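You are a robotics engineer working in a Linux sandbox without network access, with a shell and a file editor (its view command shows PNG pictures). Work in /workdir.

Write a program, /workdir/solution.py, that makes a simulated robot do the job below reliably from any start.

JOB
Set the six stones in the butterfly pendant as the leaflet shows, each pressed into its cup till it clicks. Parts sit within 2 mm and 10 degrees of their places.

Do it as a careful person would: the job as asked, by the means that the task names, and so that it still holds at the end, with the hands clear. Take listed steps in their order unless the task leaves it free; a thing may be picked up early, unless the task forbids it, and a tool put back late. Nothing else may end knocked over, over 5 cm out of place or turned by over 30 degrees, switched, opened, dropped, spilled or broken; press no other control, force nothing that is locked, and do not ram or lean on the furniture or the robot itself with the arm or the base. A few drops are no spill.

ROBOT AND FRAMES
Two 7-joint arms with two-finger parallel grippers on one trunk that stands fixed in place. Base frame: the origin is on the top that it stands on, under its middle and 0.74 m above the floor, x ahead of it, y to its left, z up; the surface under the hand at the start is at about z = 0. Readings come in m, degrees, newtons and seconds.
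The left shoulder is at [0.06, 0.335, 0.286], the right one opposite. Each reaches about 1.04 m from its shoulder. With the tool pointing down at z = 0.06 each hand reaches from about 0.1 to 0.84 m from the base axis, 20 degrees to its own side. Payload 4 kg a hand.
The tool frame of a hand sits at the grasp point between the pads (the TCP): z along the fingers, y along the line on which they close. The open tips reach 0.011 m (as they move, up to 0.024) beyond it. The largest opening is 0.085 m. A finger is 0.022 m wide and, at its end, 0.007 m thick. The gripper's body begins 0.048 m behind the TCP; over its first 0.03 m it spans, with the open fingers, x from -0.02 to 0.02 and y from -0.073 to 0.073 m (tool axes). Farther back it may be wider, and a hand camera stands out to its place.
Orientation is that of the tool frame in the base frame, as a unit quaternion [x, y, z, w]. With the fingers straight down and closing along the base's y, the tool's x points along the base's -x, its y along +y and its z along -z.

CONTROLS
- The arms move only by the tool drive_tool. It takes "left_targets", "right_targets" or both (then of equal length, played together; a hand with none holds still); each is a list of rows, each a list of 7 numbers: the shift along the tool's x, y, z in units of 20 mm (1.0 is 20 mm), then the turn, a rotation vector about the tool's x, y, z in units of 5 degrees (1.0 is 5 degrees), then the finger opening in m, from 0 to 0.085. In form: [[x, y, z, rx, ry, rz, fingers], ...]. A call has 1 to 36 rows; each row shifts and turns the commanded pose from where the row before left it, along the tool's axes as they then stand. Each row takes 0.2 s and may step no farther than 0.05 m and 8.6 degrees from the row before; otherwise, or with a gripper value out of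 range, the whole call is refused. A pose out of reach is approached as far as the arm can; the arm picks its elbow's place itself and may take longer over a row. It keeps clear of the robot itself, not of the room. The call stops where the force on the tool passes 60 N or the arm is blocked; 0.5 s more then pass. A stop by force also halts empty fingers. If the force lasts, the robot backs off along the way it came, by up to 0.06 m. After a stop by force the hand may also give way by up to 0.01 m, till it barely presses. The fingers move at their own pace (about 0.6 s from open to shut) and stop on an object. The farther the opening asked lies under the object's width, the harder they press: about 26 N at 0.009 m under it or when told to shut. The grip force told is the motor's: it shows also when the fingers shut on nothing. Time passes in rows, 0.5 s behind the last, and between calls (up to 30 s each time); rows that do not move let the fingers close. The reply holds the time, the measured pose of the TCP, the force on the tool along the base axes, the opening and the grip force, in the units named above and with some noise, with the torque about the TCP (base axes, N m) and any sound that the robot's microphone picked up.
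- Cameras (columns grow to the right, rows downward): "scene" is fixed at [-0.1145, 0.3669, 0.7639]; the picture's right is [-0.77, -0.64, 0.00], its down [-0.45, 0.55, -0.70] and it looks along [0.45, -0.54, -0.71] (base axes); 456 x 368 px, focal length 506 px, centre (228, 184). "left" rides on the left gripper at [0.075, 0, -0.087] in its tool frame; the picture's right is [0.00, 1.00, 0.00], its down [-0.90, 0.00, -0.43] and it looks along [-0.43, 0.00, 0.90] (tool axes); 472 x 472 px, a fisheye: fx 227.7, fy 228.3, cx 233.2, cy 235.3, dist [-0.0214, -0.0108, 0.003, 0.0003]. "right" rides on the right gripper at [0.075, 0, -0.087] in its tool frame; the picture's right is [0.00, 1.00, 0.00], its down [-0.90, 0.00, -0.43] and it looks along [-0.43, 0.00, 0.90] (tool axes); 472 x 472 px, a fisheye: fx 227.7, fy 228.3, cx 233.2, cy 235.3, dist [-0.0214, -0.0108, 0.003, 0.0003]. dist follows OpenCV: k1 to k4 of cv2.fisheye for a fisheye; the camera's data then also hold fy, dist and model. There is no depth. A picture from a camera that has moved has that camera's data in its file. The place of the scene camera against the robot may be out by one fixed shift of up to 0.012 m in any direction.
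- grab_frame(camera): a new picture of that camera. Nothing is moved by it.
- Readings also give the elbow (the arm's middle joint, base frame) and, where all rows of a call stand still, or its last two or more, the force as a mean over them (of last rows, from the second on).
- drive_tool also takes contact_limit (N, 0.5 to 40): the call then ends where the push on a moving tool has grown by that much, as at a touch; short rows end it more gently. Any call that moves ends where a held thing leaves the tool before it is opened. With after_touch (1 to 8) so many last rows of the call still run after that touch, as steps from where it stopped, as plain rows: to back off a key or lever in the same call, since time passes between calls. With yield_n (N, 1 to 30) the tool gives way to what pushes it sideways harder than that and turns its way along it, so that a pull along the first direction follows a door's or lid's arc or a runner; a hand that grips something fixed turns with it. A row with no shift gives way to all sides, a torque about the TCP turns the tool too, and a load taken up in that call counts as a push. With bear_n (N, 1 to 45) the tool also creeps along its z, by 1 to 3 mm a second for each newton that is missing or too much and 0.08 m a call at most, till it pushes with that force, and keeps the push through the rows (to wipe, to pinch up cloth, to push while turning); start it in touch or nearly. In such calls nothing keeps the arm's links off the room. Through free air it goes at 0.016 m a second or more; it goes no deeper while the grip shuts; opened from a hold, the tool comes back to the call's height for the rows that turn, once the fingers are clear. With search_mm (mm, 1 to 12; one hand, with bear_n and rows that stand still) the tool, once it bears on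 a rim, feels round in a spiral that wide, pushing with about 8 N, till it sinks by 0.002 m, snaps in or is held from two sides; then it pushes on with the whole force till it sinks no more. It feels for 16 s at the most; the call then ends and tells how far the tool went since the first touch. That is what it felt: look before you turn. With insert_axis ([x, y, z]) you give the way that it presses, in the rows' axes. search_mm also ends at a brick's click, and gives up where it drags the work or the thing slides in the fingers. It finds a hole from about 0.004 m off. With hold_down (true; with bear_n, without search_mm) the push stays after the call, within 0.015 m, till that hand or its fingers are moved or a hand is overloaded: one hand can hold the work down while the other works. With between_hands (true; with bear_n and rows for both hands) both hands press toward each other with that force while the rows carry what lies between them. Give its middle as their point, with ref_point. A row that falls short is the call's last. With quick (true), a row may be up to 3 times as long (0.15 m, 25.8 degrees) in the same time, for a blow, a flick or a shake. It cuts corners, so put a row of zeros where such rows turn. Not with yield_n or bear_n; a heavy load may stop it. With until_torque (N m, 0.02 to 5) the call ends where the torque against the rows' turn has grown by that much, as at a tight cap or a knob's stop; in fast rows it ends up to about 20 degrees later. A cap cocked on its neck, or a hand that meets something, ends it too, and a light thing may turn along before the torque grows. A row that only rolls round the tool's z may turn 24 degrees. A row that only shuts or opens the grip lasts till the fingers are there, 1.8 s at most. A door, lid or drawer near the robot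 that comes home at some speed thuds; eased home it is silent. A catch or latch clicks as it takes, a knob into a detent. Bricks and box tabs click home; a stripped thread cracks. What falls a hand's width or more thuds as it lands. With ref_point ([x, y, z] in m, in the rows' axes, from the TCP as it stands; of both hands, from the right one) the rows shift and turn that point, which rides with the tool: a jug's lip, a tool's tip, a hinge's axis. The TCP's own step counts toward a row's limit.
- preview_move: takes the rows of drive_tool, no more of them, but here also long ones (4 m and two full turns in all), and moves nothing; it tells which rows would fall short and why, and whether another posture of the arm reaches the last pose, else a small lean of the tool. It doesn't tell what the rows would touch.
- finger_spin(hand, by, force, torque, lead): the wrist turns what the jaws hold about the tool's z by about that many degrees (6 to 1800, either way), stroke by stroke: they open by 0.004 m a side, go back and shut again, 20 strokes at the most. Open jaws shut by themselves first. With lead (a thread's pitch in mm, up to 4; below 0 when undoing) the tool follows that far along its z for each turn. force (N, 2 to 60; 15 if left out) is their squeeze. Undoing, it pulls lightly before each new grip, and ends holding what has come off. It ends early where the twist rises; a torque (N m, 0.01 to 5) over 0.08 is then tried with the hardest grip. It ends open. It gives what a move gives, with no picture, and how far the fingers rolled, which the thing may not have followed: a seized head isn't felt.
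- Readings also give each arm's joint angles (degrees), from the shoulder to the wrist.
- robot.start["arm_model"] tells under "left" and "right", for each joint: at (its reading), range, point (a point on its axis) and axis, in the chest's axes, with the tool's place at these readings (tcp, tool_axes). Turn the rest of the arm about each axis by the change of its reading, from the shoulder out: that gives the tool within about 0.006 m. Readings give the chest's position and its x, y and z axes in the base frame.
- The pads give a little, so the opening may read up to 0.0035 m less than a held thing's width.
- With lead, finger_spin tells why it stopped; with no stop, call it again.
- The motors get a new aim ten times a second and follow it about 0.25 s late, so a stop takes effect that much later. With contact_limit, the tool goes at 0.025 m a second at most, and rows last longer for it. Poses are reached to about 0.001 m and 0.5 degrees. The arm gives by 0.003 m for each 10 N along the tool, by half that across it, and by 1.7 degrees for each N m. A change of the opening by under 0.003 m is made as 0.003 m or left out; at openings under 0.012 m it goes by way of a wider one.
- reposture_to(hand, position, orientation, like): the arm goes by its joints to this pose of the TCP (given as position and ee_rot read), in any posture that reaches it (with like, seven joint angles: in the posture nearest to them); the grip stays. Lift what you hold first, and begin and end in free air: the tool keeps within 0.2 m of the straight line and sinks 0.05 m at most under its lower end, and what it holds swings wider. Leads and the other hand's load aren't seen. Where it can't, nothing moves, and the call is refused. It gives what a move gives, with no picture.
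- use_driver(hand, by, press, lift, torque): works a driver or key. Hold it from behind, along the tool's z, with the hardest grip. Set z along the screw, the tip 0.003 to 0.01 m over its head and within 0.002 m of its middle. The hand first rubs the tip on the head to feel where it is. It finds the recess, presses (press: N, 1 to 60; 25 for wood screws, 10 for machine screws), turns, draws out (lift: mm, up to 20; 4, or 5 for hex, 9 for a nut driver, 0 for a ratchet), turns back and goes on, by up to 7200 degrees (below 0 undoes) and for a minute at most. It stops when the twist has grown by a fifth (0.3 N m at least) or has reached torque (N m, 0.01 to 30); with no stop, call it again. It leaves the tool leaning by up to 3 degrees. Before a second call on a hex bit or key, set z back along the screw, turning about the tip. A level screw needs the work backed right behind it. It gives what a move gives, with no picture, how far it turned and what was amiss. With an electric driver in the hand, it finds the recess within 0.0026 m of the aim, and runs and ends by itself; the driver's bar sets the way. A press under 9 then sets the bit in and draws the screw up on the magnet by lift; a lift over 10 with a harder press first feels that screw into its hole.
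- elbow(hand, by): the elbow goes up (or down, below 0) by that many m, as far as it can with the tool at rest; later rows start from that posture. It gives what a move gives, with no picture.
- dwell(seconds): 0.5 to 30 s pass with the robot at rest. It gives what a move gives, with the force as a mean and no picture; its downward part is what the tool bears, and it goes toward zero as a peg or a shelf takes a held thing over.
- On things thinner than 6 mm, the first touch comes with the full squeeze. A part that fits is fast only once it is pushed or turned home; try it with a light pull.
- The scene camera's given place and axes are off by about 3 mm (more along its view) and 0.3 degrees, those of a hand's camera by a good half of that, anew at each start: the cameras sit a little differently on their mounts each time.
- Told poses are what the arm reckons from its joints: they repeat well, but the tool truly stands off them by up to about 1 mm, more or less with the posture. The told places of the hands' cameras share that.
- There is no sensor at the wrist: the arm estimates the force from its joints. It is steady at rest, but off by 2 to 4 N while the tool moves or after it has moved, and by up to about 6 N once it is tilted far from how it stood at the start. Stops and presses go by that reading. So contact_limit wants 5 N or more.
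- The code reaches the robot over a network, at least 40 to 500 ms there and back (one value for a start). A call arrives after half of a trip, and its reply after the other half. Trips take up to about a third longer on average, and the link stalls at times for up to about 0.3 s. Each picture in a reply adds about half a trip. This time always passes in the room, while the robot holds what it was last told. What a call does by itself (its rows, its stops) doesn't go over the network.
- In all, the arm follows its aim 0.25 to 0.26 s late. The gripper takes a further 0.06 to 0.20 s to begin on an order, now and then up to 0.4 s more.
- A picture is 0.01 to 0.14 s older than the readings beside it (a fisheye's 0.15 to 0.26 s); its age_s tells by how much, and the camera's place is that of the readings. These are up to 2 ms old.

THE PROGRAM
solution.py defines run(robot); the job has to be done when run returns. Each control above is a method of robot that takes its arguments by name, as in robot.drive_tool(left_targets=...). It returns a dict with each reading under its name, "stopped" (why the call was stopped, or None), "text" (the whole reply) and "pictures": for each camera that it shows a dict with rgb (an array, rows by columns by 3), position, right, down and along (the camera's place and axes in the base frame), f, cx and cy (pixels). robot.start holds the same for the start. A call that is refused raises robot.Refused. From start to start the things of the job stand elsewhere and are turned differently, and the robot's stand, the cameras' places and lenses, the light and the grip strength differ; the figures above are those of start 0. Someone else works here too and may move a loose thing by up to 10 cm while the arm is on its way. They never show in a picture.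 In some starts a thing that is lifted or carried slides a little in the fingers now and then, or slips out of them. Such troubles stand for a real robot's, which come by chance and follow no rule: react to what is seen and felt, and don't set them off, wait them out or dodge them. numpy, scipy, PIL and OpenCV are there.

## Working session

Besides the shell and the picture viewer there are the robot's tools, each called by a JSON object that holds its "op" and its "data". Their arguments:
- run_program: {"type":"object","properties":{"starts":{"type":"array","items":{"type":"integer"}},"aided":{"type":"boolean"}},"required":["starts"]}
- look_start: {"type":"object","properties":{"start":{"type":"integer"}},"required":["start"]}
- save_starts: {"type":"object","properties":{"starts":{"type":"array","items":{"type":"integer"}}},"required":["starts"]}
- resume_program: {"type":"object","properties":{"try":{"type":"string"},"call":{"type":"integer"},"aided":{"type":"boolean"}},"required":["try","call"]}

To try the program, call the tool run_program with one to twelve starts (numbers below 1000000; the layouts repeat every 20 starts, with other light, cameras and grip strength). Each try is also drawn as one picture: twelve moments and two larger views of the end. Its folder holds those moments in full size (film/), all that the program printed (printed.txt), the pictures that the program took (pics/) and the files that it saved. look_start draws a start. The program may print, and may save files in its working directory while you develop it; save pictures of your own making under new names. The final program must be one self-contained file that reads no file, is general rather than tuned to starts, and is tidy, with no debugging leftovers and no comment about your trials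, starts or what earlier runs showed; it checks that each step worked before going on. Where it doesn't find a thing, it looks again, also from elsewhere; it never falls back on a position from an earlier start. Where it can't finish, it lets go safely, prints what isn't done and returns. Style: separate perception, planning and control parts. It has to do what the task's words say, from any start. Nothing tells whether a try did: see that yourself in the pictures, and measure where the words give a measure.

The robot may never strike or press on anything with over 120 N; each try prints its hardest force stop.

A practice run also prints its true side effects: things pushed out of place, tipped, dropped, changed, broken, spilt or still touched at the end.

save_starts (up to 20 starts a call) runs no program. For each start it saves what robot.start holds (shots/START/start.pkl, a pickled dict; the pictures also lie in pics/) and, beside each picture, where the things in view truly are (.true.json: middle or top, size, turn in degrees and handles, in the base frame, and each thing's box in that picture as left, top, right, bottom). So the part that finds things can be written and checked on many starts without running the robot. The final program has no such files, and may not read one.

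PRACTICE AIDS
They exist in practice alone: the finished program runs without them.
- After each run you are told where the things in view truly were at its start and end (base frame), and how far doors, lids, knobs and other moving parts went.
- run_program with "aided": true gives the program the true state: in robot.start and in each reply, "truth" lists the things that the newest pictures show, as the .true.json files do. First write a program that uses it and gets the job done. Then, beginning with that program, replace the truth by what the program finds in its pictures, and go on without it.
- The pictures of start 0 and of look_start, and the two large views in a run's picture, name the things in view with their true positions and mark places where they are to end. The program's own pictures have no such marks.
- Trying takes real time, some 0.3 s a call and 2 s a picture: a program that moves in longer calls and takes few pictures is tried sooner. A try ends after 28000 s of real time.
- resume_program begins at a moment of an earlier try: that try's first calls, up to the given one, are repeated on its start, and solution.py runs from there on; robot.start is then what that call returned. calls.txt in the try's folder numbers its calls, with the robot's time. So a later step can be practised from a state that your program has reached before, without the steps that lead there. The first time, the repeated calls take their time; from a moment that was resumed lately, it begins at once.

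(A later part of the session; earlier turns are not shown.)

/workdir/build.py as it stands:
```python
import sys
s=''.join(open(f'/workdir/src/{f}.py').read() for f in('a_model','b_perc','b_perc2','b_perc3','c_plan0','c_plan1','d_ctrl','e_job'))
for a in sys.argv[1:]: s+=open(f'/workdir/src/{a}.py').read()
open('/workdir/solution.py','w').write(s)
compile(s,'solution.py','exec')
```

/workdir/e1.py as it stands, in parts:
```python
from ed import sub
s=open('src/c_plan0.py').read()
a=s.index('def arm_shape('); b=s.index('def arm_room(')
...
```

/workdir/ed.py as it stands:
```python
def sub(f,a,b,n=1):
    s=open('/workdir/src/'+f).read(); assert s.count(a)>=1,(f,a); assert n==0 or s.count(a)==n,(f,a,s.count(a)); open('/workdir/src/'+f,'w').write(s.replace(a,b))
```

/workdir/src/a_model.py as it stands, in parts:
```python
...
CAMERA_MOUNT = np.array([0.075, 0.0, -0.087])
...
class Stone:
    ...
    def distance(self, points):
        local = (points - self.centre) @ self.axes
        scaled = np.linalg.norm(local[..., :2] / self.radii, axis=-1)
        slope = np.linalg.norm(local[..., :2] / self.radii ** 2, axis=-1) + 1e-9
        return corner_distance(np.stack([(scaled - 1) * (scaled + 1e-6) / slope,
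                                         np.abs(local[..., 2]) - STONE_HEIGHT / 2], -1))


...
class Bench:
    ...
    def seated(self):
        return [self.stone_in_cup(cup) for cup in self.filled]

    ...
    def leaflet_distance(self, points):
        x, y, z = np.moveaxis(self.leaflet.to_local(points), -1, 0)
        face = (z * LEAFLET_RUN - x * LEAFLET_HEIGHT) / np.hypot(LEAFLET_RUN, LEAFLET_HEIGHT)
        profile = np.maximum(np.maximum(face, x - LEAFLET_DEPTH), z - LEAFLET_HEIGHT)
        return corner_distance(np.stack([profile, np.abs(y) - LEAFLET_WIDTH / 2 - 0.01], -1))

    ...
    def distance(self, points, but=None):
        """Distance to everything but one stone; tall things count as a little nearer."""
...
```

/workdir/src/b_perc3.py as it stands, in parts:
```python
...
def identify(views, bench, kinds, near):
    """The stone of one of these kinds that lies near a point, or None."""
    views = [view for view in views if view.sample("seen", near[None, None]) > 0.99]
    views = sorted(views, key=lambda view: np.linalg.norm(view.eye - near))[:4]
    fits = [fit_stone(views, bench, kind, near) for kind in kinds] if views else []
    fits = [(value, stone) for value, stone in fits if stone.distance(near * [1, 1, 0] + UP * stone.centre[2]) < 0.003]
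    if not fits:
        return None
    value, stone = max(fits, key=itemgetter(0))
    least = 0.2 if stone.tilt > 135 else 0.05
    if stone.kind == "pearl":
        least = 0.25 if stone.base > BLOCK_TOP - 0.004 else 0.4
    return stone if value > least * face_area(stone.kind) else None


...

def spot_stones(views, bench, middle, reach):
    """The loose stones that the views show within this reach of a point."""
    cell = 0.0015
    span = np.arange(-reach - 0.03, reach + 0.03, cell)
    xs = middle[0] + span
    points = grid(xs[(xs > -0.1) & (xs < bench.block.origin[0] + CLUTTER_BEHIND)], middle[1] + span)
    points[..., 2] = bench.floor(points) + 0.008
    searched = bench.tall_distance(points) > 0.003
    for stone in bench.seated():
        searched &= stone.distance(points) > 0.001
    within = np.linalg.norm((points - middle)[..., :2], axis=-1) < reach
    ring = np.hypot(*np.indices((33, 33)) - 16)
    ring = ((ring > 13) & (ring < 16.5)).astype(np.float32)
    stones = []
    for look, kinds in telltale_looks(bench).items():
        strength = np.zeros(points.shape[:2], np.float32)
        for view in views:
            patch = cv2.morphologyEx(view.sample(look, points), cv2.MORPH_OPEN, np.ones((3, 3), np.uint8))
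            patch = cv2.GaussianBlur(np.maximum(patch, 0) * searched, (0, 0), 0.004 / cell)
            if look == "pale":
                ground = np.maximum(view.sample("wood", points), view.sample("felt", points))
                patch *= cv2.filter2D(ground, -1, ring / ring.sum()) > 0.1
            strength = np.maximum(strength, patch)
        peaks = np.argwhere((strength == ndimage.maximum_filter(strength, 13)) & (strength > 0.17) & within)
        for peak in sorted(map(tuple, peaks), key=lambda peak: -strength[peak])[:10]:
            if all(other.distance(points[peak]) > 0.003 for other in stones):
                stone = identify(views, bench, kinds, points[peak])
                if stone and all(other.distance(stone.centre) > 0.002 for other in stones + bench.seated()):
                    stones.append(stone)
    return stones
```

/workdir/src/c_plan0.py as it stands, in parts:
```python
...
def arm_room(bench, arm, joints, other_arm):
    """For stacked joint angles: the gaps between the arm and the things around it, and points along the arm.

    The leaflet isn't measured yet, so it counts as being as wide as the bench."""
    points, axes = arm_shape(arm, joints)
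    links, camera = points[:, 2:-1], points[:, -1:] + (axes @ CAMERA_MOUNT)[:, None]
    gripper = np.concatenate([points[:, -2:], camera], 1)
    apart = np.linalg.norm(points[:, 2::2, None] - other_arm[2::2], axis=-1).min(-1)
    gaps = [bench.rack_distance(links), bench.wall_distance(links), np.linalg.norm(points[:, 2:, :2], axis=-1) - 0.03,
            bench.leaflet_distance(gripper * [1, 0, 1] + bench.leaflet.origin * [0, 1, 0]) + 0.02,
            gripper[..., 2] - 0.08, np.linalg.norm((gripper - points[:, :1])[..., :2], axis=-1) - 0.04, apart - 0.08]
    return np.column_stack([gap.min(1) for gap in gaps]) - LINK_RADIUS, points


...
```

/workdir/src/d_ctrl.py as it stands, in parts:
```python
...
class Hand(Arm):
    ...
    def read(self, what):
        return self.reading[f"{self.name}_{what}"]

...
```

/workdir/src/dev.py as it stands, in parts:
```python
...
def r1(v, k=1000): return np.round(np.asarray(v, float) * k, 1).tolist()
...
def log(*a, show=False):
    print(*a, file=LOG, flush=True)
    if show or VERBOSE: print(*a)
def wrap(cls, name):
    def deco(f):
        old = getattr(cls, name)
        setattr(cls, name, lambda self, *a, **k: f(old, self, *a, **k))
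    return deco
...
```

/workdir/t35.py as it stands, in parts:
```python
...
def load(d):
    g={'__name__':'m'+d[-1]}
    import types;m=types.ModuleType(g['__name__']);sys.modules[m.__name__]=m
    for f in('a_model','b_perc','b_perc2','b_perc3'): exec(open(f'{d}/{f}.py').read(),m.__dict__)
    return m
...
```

```bash
cd /workdir && cat > e2.py <<'EOF'
from ed import sub
sub('b_perc3.py','least = 0.25 if stone.base','least = 0.12 if stone.base')
sub('b_perc3.py','''def spot_stones(views, bench, middle, reach):
    """The loose stones that the views show within this reach of a point."""
''','''def likely_places(views, bench, middle, reach):
    """The points within this reach of another where a loose stone may lie, each with the kinds that it could be."""
''')
sub('b_perc3.py','''    stones = []
    for look, kinds in telltale_looks''','''    for look, kinds in telltale_looks''')
sub('b_perc3.py','''            if all(other.distance(points[peak]) > 0.003 for other in stones):
                stone = identify(views, bench, kinds, points[peak])
                if stone and all(other.distance(stone.centre) > 0.002 for other in stones + bench.seated()):
                    stones.append(stone)
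    return stones
''','''            yield points[peak], kinds
    for stone in bench.loose:
        if np.linalg.norm(stone.centre - middle) < reach:
            yield stone.centre, [stone.kind]


def spot_stones(views, bench, middle, reach):
    """The loose stones that the views show within this reach of a point."""
    stones = []
    for point, kinds in likely_places(views, bench, middle, reach):
        if all(other.distance(point) > 0.003 for other in stones):
            stone = identify(views, bench, kinds, point)
            if stone and all(other.distance(stone.centre) > 0.002 for other in stones + bench.seated()):
                stones.append(stone)
    return stones
''')
EOF
python3 e2.py; cat > src/x5.py <<'EOF'

_run = run
def run(robot):
    if 'arm_model' not in robot.start:
        robot.start['arm_model'] = ARM_MODEL; log('no arm model in start', show=True)
    _run(robot)
@wrap(Job, 'find_board')
def _(old, j):
    old(j)
    j.bench.filled = list(FILLED)
FILLED = [0]
@wrap(Hand, 'drive')
def _(old, h, goal, **k):
    r = old(h, goal, **k)
    if 'bear_n' in k: log('drag', r, r1(h.position - goal[:3]), h.read('force'), show=True)
    return r
@wrap(Job, 'confirm')
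def _(old, j, cup):
    old(j, cup); log('CONFIRMED', cup, show=True); j.bench.filled = list(range(6))
EOF
python3 -c "
import pickle
s=pickle.load(open('shots/323/start.pkl','rb'));print('ARM_MODEL =',s['arm_model'])" >> src/x5.py; python3 build.py dev x5; awk '$0 ~ / (58[0-9]|59[0-9]|56[0-9]|57[0-9])\./' runs/024_start212/calls.txt | head -30; grep -n DROP runs/024_start207/log.txt; cat t40.out
```

```text
272 567.3 s reposture_to
273 569.1 s reposture_to
274 570.9 s reposture_to
275 572.6 s drive_tool
276 574.1 s dwell
277 574.8 s grab_frame
278 577.1 s reposture_to
279 578.8 s reposture_to
280 580.6 s reposture_to
281 582.1 s dwell
282 582.7 s grab_frame
283 585.0 s reposture_to
284 586.8 s reposture_to
285 588.6 s reposture_to
286 590.3 s reposture_to
287 591.8 s dwell
288 592.3 s grab_frame
95:DROP purple t=154 [([-13, -3, 38], 39)]
494:DROP pearl t=787 [([5, -10, 37], 102)]
```

{"op": "resume_program", "data": {"try": "024_start212", "call": 277, "aided": true}}

```text
start 212: the program ran to its end; ended at 1119 s after 250 calls; force stops 0; side effects: none; picture: runs/031_start212/film.png
truly, at the start (base frame, m): purple oval stone middle [0.284, -0.169, 0.017], turned -170.0 degrees; cream pearl stone middle [0.206, 0.012, 0.017], turned 120.0 degrees; teal wing stone middle [0.386, -0.064, 0.013], turned -103.0 degrees; teal wing stone middle [0.309, 0.01, 0.017], turned -60.0 degrees; pink wing stone middle [0.211, -0.063, 0.017], turned -32.0 degrees; pink wing stone middle [0.242, -0.253, 0.017], turned -43.0 degrees; pendant leaflet middle [0.535, -0.085, 0.133], turned -87.0 degrees; butterfly pendant middle [0.286, -0.065, 0.03], turned -90.0 degrees; blue project board middle [0.28, -0.065, 0.016], turned -90.0 degrees
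truly, at the end (base frame, m): purple oval stone middle [0.275, -0.064, 0.036], turned -90.0 degrees; cream pearl stone middle [0.3, -0.064, 0.036], turned -28.0 degrees; teal wing stone middle [0.386, -0.064, 0.013], turned -103.0 degrees; teal wing stone middle [0.309, 0.01, 0.017], turned -60.0 degrees; pink wing stone middle [0.211, -0.063, 0.017], turned -32.0 degrees; pink wing stone middle [0.312, -0.211, 0.017], turned -37.0 degrees; beeswax cake middle [0.535, 0.46, 0.007], turned 90.0 degrees; steel bench block middle [0.53, -0.61, 0.01], turned 98.0 degrees; silver wire reel middle [0.63, -0.53, 0.015], turned 90.0 degrees; ribbon reel middle [0.63, 0.455, 0.011], turned 90.0 degrees; brass wire reel middle [0.645, -0.445, 0.015], turned 90.0 degrees; copper wire reel middle [0.64, -0.615, 0.015], turned 90.0 degrees
take pearl r at [300.3, -64.3, 37.6] tilt 93 yaw/pitch [184.1, 0.0] put 72 along -5.0 skew 0 cost 17.2
CONFIRMED 1
All six stones are set.
pea-0.5 15N
end t=1119 cpu=40 elbow gap 0.078@819
```

```bash
cd /workdir && awk '$2>785 && $2<815' runs/024_start207/calls.txt; cat t40.out; d=$(ls -dt runs/* | head -1); echo $d; grep -v '^  ' $d/log.txt | cut -c1-200 | grep -v '^block\|^pendant\|^truth' | head -60
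```

```text
444 786.0 s drive_tool
445 787.0 s dwell
446 787.1 s grab_frame
447 795.9 s reposture_to
448 797.3 s reposture_to
449 798.7 s reposture_to
450 799.9 s drive_tool
451 800.9 s dwell
452 801.0 s grab_frame
453 802.4 s reposture_to
454 803.7 s reposture_to
455 805.0 s reposture_to
456 806.2 s reposture_to
457 807.2 s dwell
458 807.3 s grab_frame
459 809.2 s reposture_to
460 810.4 s reposture_to
461 811.8 s reposture_to
462 813.2 s reposture_to
463 814.3 s dwell
464 814.3 s grab_frame
runs/031_start212
== survey t=615
== inspect_pendant t=638
spotted [('teal', [308.7, 10.5, 16.5], 0), ('teal', [384.3, -64.6, 12.7], 52), ('pink', [310.9, -211.2, 16.5], 0), ('pink', [210.4, -63.8, 16.5], 0)] [('tea', [309.9, 14.5], 0.88), ('tea', [387.9, -62
spotted [('pink', [210.3, -63.3, 16.5], 0), ('pearl', [300.6, -64.5, 36.3], 90)] [('pin', [210.9, -63.5], 0.85), ('pea', [302.4, -65.0], 0.17)]
== examine t=671
spotted [('pearl', [300.3, -64.3, 37.6], 93)] [('pea', [302.1, -63.0], 0.25), ('pea', [320.1, -90.0], -0.18)]
== approach t=727
== take t=752
take pearl r at [300.3, -64.3, 37.6] tilt 93 yaw/pitch [184.1, 0.0] put 72 along -5.0 skew 0 cost 17.2
hover refit pearl all 32 [0.0, -0.0, -0.0] single 41 [0.7, -0.3, 0.0]
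== put_down t=760
== examine t=805
spotted [('pearl', [224.8, -200.0, 16.5], 0)] [('pea', [226.0, -200.0], 1.08), ('pin', [226.0, -200.0], -0.05), ('tea', [226.0, -200.0], -0.28)]
== approach t=908
== change_hands t=908
== survey t=932
== inspect_pendant t=955
spotted [('teal', [308.9, 11.1, 16.5], 0), ('teal', [384.1, -64.4, 12.7], 53), ('pink', [310.6, -210.7, 16.5], 0), ('pink', [210.2, -63.5, 16.5], 0), ('pearl', [225.0, -199.3, 17.0], 90)] [('tea', [30
spotted [('pink', [209.7, -63.3, 16.5], 0)] [('pin', [210.8, -63.2], 0.9)]
== examine t=988
spotted [('pearl', [224.0, -199.7, 16.5], 0)] [('pea', [223.5, -200.8], 1.07), ('pin', [223.5, -200.8], -0.03), ('tea', [223.5, -200.8], -0.25)]
== approach t=1038
== take t=1054
take pearl l at [224.0, -199.7, 16.5] tilt 0 yaw/pitch [100.0, 0.0] put None along 0.0 skew 0 cost 1.6
hover refit pearl all 123 [-0.0, 0.1, 0.0] single 127 [-0.0, 0.2, 0.0]
== set_stone t=1062
enter pearl w12.0 [[0.1, 0.3, -0.5]]
press [0, 4.8, 6.9, 10.9, 13.1, 14.8, -0.9] True
== press_home t=1086
== inspect_pendant t=1086
CONFIRMED 1
pea-0.5 15N
end t=1119 cpu=40 elbow gap 0.078@819
```

{"op": "resume_program", "data": {"try": "024_start207", "call": 446, "aided": true}}

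```text
start 207: the program ran to its end; ended at 1456 s after 360 calls; force stops 0; side effects: none; picture: runs/032_start207/film.png
truly, at the start (base frame, m): purple oval stone middle [0.357, -0.029, 0.017], turned -53.0 degrees; cream pearl stone middle [0.171, -0.112, 0.006], turned -145.0 degrees; teal wing stone middle [0.363, -0.152, 0.017], turned -156.0 degrees; teal wing stone middle [0.368, 0.045, 0.017], turned 10.0 degrees; pink wing stone middle [0.192, 0.117, 0.006], turned 176.0 degrees; pink wing stone middle [0.229, -0.328, 0.017], turned -86.0 degrees; pendant leaflet middle [0.548, -0.112, 0.133], turned -86.0 degrees; butterfly pendant middle [0.286, -0.115, 0.03], turned -90.0 degrees; blue thread cone middle [0.657, 0.205, 0.038], turned 90.0 degrees; orange thread cone middle [0.64, 0.263, 0.038], turned 90.0 degrees; blue project board middle [0.28, -0.115, 0.016], turned -90.0 degrees; green thread cone middle [0.655, 0.32, 0.038], turned 90.0 degrees; beeswax cake middle [0.535, 0.41, 0.007], turned 90.0 degrees; ribbon reel middle [0.63, 0.405, 0.011], turned 90.0 degrees
truly, at the end (base frame, m): purple oval stone middle [0.275, -0.115, 0.036], turned 91.0 degrees; cream pearl stone middle [0.301, -0.114, 0.036], turned -12.0 degrees; teal wing stone middle [0.363, -0.152, 0.017], turned -156.0 degrees; teal wing stone middle [0.368, 0.045, 0.017], turned 10.0 degrees; pink wing stone middle [0.192, 0.117, 0.006], turned 176.0 degrees; pink wing stone middle [0.229, -0.328, 0.017], turned -86.0 degrees; steel bench block middle [0.53, -0.66, 0.01], turned 98.0 degrees; beeswax cake middle [0.535, 0.41, 0.007], turned 90.0 degrees; silver wire reel middle [0.63, -0.58, 0.015], turned 90.0 degrees; orange thread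 cone middle [0.64, 0.263, 0.038], turned 90.0 degrees; ribbon reel middle [0.63, 0.405, 0.011], turned 90.0 degrees; green thread cone middle [0.655, 0.32, 0.038], turned 90.0 degrees; brass wire reel middle [0.645, -0.495, 0.015], turned 90.0 degrees; copper wire reel middle [0.64, -0.665, 0.015], turned 90.0 degrees; blue thread cone middle [0.657, 0.205, 0.038], turned 90.0 degrees
== drag t=929
drag None [0.7, 1.5, 0.6] [-2.3, 4.1, 6.8]
== drag t=1051
drag None [0.2, -0.2, -1.0] [-1.1, -0.3, 2.6]
take pearl r at [291.2, -124.1, 36.7] tilt 106 yaw/pitch [110.0, 0.0] put 0 along -7.5 skew 16 cost 48.3
take pearl r at [279.9, -13.9, 17.0] tilt 90 yaw/pitch [194.7, 0.0] put 72 along -7.5 skew 0 cost 14.7
CONFIRMED 1
All six stones are set.
pea0.6 14N
end t=1456 cpu=151 elbow gap 0.119@1339
```

```bash
cd /workdir; cat t40.out; d=$(ls -dt runs/* | head -1); echo $d; grep -v '^  ' $d/log.txt | grep -v '^block\|^pendant\|^truth' | sed -E "s/\('(teal|pink)', \[[^]]*\], [0-9]+\),? ?//g; s/\('(tea|pin)', \[[^]]*\], [-0-9.]+\),? ?//g" | cut -c1-200 | head -70
```

```text
fk [0.001 0.    0.001] cpu/steps/tilt/len [ 6.831 12.    18.735  0.382] [ 7.409 39.    90.004  1.143]
rack wall trunk leaflet ground post other [-0.033 -0.037  0.055 -0.032  0.046  0.003  0.024]
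[315   1] [30.  90.   0.9] [  4 194 304  15 131 382 265] [  4 133  57 -31  55  78 191]
[4087    1] [18.  18.7  0.5] [ 18  96 331   0 105 373 242] [ -3  62 240   0  79  68 174]
runs/032_start207
== survey t=834
== inspect_pendant t=853
spotted [] []
spotted [('pearl', [289.8, -123.7, 36.3], 90)] [('pea', [290.9, -123.9], 0.31)]
== examine t=879
spotted [('pearl', [289.8, -123.7, 36.3], 90)] [('pea', [291.3, -123.7], 0.31)]
== approach t=929
== drag t=929
drag None [0.7, 1.5, 0.6] [-2.3, 4.1, 6.8]
== survey t=972
== inspect_pendant t=988
spotted [] [('pea', [472.2, 116.1], 0.0), ('pea', [289.8, -123.7], 0.0)]
spotted [('pearl', [290.7, -124.3, 36.3], 90)] [('pea', [293.7, -125.4], 0.2)]
== examine t=1009
spotted [('pearl', [290.4, -124.9, 36.2], 100)] [('pea', [293.7, -124.3], 0.24)]
== approach t=1051
== drag t=1051
drag None [0.2, -0.2, -1.0] [-1.1, -0.3, 2.6]
== survey t=1097
== inspect_pendant t=1111
spotted [] [('pea', [290.4, -124.9], 0.0)]
spotted [('pearl', [291.8, -123.2, 33.0], 90)] [('pea', [293.9, -123.8], 0.19)]
== examine t=1132
spotted [('pearl', [291.2, -124.1, 36.7], 106)] [('pea', [294.8, -124.7], 0.2)]
== approach t=1177
== take t=1226
take pearl r at [291.2, -124.1, 36.7] tilt 106 yaw/pitch [110.0, 0.0] put 0 along -7.5 skew 16 cost 48.3
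hover refit pearl all 26 [-0.1, -0.0, 0.0] single 35 [-0.9, 0.0, -0.0]
== put_down t=1232
== examine t=1239
spotted [('pearl', [279.9, -13.9, 17.0], 90)] [('pea', [280.0, -13.3], 0.97), ]
== approach t=1284
== take t=1303
take pearl r at [279.9, -13.9, 17.0] tilt 90 yaw/pitch [194.7, 0.0] put 72 along -7.5 skew 0 cost 14.7
hover refit pearl all 116 [-0.1, -0.0, 0.0] single 142 [-0.7, -0.5, 0.0]
== put_down t=1309
== examine t=1326
spotted [('pearl', [331.4, -10.6, 16.5], 0)] [('pea', [330.5, -11.8], 1.15), ]
== approach t=1381
== take t=1395
take pearl r at [331.4, -10.6, 16.5] tilt 0 yaw/pitch [340.0, 0.0] put None along 0.0 skew 0 cost 1.4
hover refit pearl all 132 [0.0, 0.0, -0.0] single 138 [-0.1, 0.2, -0.0]
== set_stone t=1401
enter pearl w11.6 [[0.3, -0.2, 0.6]]
press [0, 4.1, 6.8, 9.4, 13.6, -0.6] True
== press_home t=1416
== inspect_pendant t=1416
CONFIRMED 1
pea0.6 14N
end t=1456 cpu=151 elbow gap 0.119@1339
```

```bash
cd /workdir && cat > e3.py <<'EOF'
from ed import sub
sub('c_plan0.py','''    links, camera = points[:, 2:-1], points[:, -1:] + (axes @ CAMERA_MOUNT)[:, None]
    gripper = np.concatenate([points[:, -2:], camera], 1)
''','''    links, camera = points[:, 2:-1], points[:, -1:] + (axes @ CAMERA_MOUNT)[:, None]
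    hand = np.concatenate([points[:, -5:], camera], 1)
''')
sub('c_plan0.py','''            bench.leaflet_distance(gripper * [1, 0, 1] + bench.leaflet.origin * [0, 1, 0]) + 0.02,
            gripper[..., 2] - 0.08, np.linalg.norm((gripper - points[:, :1])[..., :2], axis=-1) - 0.04, apart - 0.08]
''','''            bench.leaflet_distance(hand * [1, 0, 1] + bench.leaflet.origin * [0, 1, 0]) + [0, 0, 0, 0, 0.03, 0.02],
            hand[..., 2] - 0.08, np.linalg.norm((hand - points[:, :1])[..., :2], axis=-1) - 0.04, apart - 0.08]
''')
EOF
python3 e3.py; python3 - <<'EOF'
import numpy as np
np.set_printoptions(precision=3,suppress=True,linewidth=200)
R=np.load('/workdir/t40.npy')
for k,name in enumerate('rack wall trunk leaflet ground post other'.split()):
    o=np.argsort(R[:,16+k])[:6]; print(name,[(int(R[i,0]),int(R[i,1]),int(R[i,9+k]*1e3),int(R[i,16+k]*1e3)) for i in o])
o=np.argsort(-R[:,7])[:10];print([(int(R[i,0]),int(R[i,1]),int(R[i,7])) for i in o])
EOF
OMP_NUM_THREADS=1 timeout 560 python3 t40.py 315 315 315 315 315 315 355 355 4087 4087 4087 352 352 321 1020 375
```

```text
rack [(321, 1, -33, -33), (337, 1, -30, -30), (307, -1, -28, -28), (329, -1, -28, -28), (357, 1, -28, -28), (315, -1, -26, -26)]
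wall [(365, 1, -36, -36), (378, 1, -30, -30), (330, 1, 1, 1), (323, -1, 16, 16), (10, 1, 18, 18), (339, 1, 29, 29)]
trunk [(314, -1, 71, 55), (315, 1, 304, 57), (14, -1, 69, 60), (335, -1, 67, 67), (17, 1, 81, 68), (321, 1, 208, 72)]
leaflet [(315, 1, 15, -31), (4087, 1, 0, 0), (352, 1, 1, 1), (11, 1, 34, 34), (321, 1, 38, 38), (303, 1, 44, 44)]
ground [(325, 1, 104, 45), (307, 1, 105, 46), (379, 1, 105, 47), (60015, 1, 105, 47), (340, 1, 104, 47), (1020, 1, 104, 48)]
post [(310, 1, 3, 3), (350, 1, 17, 17), (370, 1, 36, 36), (372, -1, 45, 45), (15, -1, 71, 57), (4087, -1, 115, 58)]
other [(60015, 1, 23, 23), (355, 1, 31, 30), (324, 1, 34, 34), (344, 1, 48, 48), (332, 1, 54, 51), (375, 1, 60, 51)]
[(315, 1, 90), (321, 1, 81), (355, -1, 64), (352, 1, 53), (305, 1, 50), (357, -1, 42), (307, -1, 39), (358, -1, 39), (7, -1, 38), (323, -1, 38)]
fk [0.001 0.    0.001] cpu/steps/tilt/len [ 6.87  18.5   26.261  0.508] [ 7.259 36.    67.832  1.127]
rack wall trunk leaflet ground post other [-0.033  0.039  0.046 -0.001  0.047  0.052  0.032]
[4087    1] [18.  13.1  0.7] [ 18  96 331   0 105 373 242] [ -3  62 178   0  85 138 150]
[4087    1] [14.  26.   0.6] [ 18  96 331   0 105 373 242] [ -4  61 198   0  77  87 163]
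[4087    1] [18.  13.1  0.7] [ 18  96 331   0 105 373 242] [ -3  62 178   0  85 138 150]
```

```bash
cd /workdir && python3 build.py && mkdir -p old/src8 && cp src/*.py old/src8/ && cp solution.py old/solution_clean_v8.py && awk 'length>120{print FILENAME": "FNR}' solution.py; wc -l solution.py; python3 - <<'EOF'
import ast,re,collections
s=open('/workdir/solution.py').read();t=ast.parse(s)
words=collections.Counter(re.findall(r'[A-Za-z_]\w*',s))
for n in ast.walk(t):
    if isinstance(n,(ast.FunctionDef,ast.ClassDef)) and words[n.name]<2: print('unused',n.name)
    if isinstance(n,ast.Name) and isinstance(n.ctx,ast.Store) and words[n.id]<2: print('unused',n.id)
    if isinstance(n,ast.alias) and words[(n.asname or n.name)]<2: print('unused',n.name)
print(re.findall(r'open\(|truth|pickle|print\(.*',s))
EOF
cat src/b_perc2.py
```

```text
1716 solution.py
['print(f"Looking again: {setback}.")', 'print(f"Not set: {\', \'.join(missing)}." if missing else "All six stones are set.")']


def grid(xs, ys, z=0.0):
    return np.stack(np.broadcast_arrays(np.asarray(xs)[:, None], np.asarray(ys)[None, :], z), -1)


def scattered(half_x, half_y, count, z=0.0):
    """Points strewn evenly over a rectangle, no two of them in one row or column."""
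    shares = np.arange(count)[:, None] * [0.7548777, 0.5698403] % 1
    return np.column_stack([(2 * shares - 1) * [half_x, half_y], np.full(count, z)])


def placed(trials, local):
    """Local points as they stand in the room for each trial row of x, y and yaw."""
    turned = local @ np.swapaxes(about_z(trials[:, 2]), -1, -2)
    return turned + (trials * [1, 1, 0])[:, None]


def pooled(views, name, points):
    """The mean of a look over the views that see each point."""
    seen = sum(view.sample("seen", points) for view in views)
    return sum(view.sample(name, points) for view in views) / np.maximum(seen, 1)


def find_felt(views):
    """A first, rough middle of the board from far pictures, or None."""
    cell = 0.005
    points = grid(np.arange(0.05, 0.7, cell), np.arange(-0.6, 0.6, cell), BOARD_TOP)
    felt = np.max([view.sample("felt", points) for view in views], axis=0) > 0
    labels, count = ndimage.label(ndimage.binary_opening(felt, iterations=2))
    areas = np.bincount(labels.ravel(), minlength=2)[1:] * cell ** 2
    if count == 0 or areas.max() < BOARD_HALF.prod():
        return None
    patch = points[labels == 1 + areas.argmax()]
    return (patch.min(0) + patch.max(0)) / 2 * [1, 1, 0]


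def felt_match(views, trials):
    """How well the felt shows where it should for each trial place of the block, from -1 to 1."""
    flat = scattered(0.12, 0.24, 1200, BOARD_TOP)
    on_block = (np.abs(flat[:, :2]) < BLOCK_HALF).all(-1)
    sign = np.where((np.abs(flat[:, :2] + [BLOCK_AHEAD, 0]) < FELT_HALF).all(-1) & ~on_block, 1.0, -1.0)
    flat[on_block, 2] = BLOCK_TOP
    points = placed(trials, flat)
    return pooled(views, "felt", points) @ sign / np.maximum(pooled(views, "seen", points).sum(-1), 600)


def find_block(views, near):
    """The block's place to a few millimetres, from the felt around it; None if that isn't there."""
    shifts = np.arange(-0.12, 0.121, 0.03)
    trials = np.array(list(product(near[0] + shifts, near[1] + shifts, np.arange(-90, 90, 12))))
    start = trials[felt_match(views, trials).argmax()]
    (x, y, yaw), match = climb(lambda rows: felt_match(views, rows), start, (0.012, 0.012, 4), 5)
    return Place(np.array([x, y, 0]), yaw) if match > 0.7 else None


def find_edges(view, block, span):
    """Points on the block's and the felt's outlines, and how many were looked for.

    Each is a row of its ray and of its line's outward normal (x, y), offset along that, and height."""
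    across = np.linspace(-span, span, 81)
    eye = block.to_local(view.eye)
    found, sought = [], 0
    for (half, height, middle, sign), normal in product(
            ((BLOCK_HALF, BLOCK_TOP - BEVEL, 0.0, -1), (FELT_HALF, BOARD_TOP - BEVEL, -BLOCK_AHEAD, 1)),
            np.array([(1.0, 0, 0), (-1, 0, 0), (0, 1, 0), (0, -1, 0)])):
        tangent = np.cross(UP, normal)
        offset, length = np.abs(normal[:2]) @ half + middle * normal[0], np.abs(tangent[:2]) @ half
        if sign < 0 and eye @ normal > offset - 0.003:
            continue
        stations = (np.linspace(0.007 - length, length - 0.007, 24)[:, None] * tangent
                    + normal * offset + UP * height + middle * np.abs(tangent * [1, 0, 0]))
        points = block.to_base(stations[:, None] + across[:, None] * normal)
        rise = np.clip(sign * ndimage.gaussian_filter1d(view.sample("warmth", points), 3, order=1), 0, None)
        peak = rise.argmax(1)
        weights = np.clip(rise - 0.4 * rise.max(1, keepdims=True), 0, None) + 1e-9
        weights *= np.abs(np.arange(len(across)) - peak[:, None]) < 20
        edge = stations + normal * (weights @ across / weights.sum(1))[:, None]
        beside = block.to_base(edge[:, None] + np.array([-0.003, 0.003])[:, None] * normal * sign)
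        felt = view.sample("felt", beside)
        seen = view.sample("seen", points).min(1) > 0.99
        good = (seen & (np.abs(peak - 40) < 32) & (felt[:, 0] > 0.5) & (felt[:, 1] < -0.5)
                & (view.sample("tint", beside).max(1) < 0))
        sought += seen.sum()
        rays = view.rays(*view.project(block.to_base(edge[good])))
        found.append(np.column_stack([rays, np.tile([*normal[:2], offset, height], (len(rays), 1))]))
    return np.concatenate(found), sought


def fit_block(views, block, mount=None):
    """Fit the outlines to the views. Given the camera's mount, that is fitted along with them.

    Returns the block's place and the mount, or None if the outlines aren't where they were expected."""
    fitted = expected = np.array([*block.origin[:2], np.radians(block.yaw), 0, 0, *([] if mount is None else mount)])
    spread = np.array([0.001, 0.001, 0.02] + [0.002] * 5 + [0.004] * 3)[:len(expected)]

    def misses(values):
        place, parts = Place(np.array([*values[:2], 0]), np.degrees(values[2])), []
        for view, found in zip(views, edges):
            if mount is not None:
                view.remount(values[5:])
            rays, (normal, offset, height) = found[:, :3] @ view.axes, (found[:, 3:5], found[:, 5], found[:, 6])
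            length = (height - view.eye[2]) / rays[:, 2]
            hit = place.to_local(view.eye + rays * length[:, None])[:, :2]
            bleed = np.where(height > BOARD_TOP, values[3], values[4])
            parts.append((((hit * normal).sum(1) - offset) / length - bleed) / 0.001)
        return np.concatenate([*parts, (values - expected) / spread])

    for span in (0.008, 0.004, 0.004):
        edges, sought = zip(*(find_edges(view, block, span) for view in views))
        if sum(map(len, edges)) < 0.45 * max(sum(sought), 30):
            return None
        fitted = optimize.least_squares(misses, fitted, loss="soft_l1", x_scale=0.001).x
        block = Place(np.array([*fitted[:2], 0]), np.degrees(fitted[2]))
    if np.median(np.abs(misses(fitted))) > 2.5:
        return None
    return block, None if mount is None else fitted[5:]


def find_leaflet(views, block):
    """The leaflet's place, from its pale face rising off the wood behind the board."""
    flat = scattered(0.024, 0.27, 700)
    on_face = (flat[:, 0] > 0) & (np.abs(flat[:, 1]) < LEAFLET_WIDTH / 2)
    flat[on_face, 2] = flat[on_face, 0] * LEAFLET_HEIGHT / LEAFLET_RUN
    sign = np.where(on_face, -1.0, np.where(flat[:, 0] > 0, 1.0, 0.5))

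    def score(trials):
        points = placed(trials, flat)
        return np.maximum(pooled(views, "wood", points), pooled(views, "felt", points)) @ sign / len(flat)

    x, y, _ = block.origin
    trials = np.array(list(product(x + np.arange(0.08, 0.28, 0.012), y + np.arange(-0.24, 0.25, 0.04),
                                   np.arange(-30, 31, 5))))
    (x, y, yaw), match = climb(score, trials[score(trials).argmax()], (0.006, 0.02, 2), 4)
    return Place(np.array([x, y, 0]), yaw) if match > 0.25 else None


def fit_pendant(views, block, filled):
    """The pendant's place on the block, from the bright ridges of its rims, and how well they show."""
    ridge, outward = [], []
    for kind, cup in CUPS:
        angle = np.linspace(0, 2 * np.pi, int(5000 * sum(RADII[kind])), endpoint=False)
        circle = np.stack([np.cos(angle), np.sin(angle), 0 * angle], -1)
        radii = np.array([*RADII[kind], 1]) + 0.0016
        ridge.append(circle * radii + [*cup, RIM_TOP])
        outward.append(unit(circle / radii))
    ridge, outward = np.concatenate(ridge), np.concatenate(outward)
    shown = []
    for view in views:
        sight = block.to_local(view.eye) - ridge
        higher = ridge + sight / sight[:, 2:] * 0.006
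        free = view.sample("seen", block.to_base(ridge)[None])[0] > 0.99
        for kind, cup in (CUPS[step] for step in filled):
            free &= np.linalg.norm((higher[:, :2] - cup) / (np.array(RADII[kind]) + 0.001), axis=1) > 1
        shown.append(free)

    def score(trials):
        total = 0
        for view, free in zip(views, shown):
            inner, top, outer = (view.sample("light", placed(trials, ridge + outward * way))
                                 for way in (-0.0011, 0, 0.0011))
            total += (np.tanh((top - inner) / 0.25) + np.tanh((top - outer) / 0.25)) @ free
        return total / max(2 * np.sum(shown), 1)

    shifts = np.linspace(-0.0016, 0.0016, 5)
    trials = np.array(list(product(shifts, shifts, np.linspace(-4, 4, 5)))) + [*block.origin[:2], block.yaw]
    (x, y, yaw), match = climb(score, trials[score(trials).argmax()], (0.0004, 0.0004, 1), 4)
    return Place(block.to_local([x, y, 0]), yaw - block.yaw), match
```

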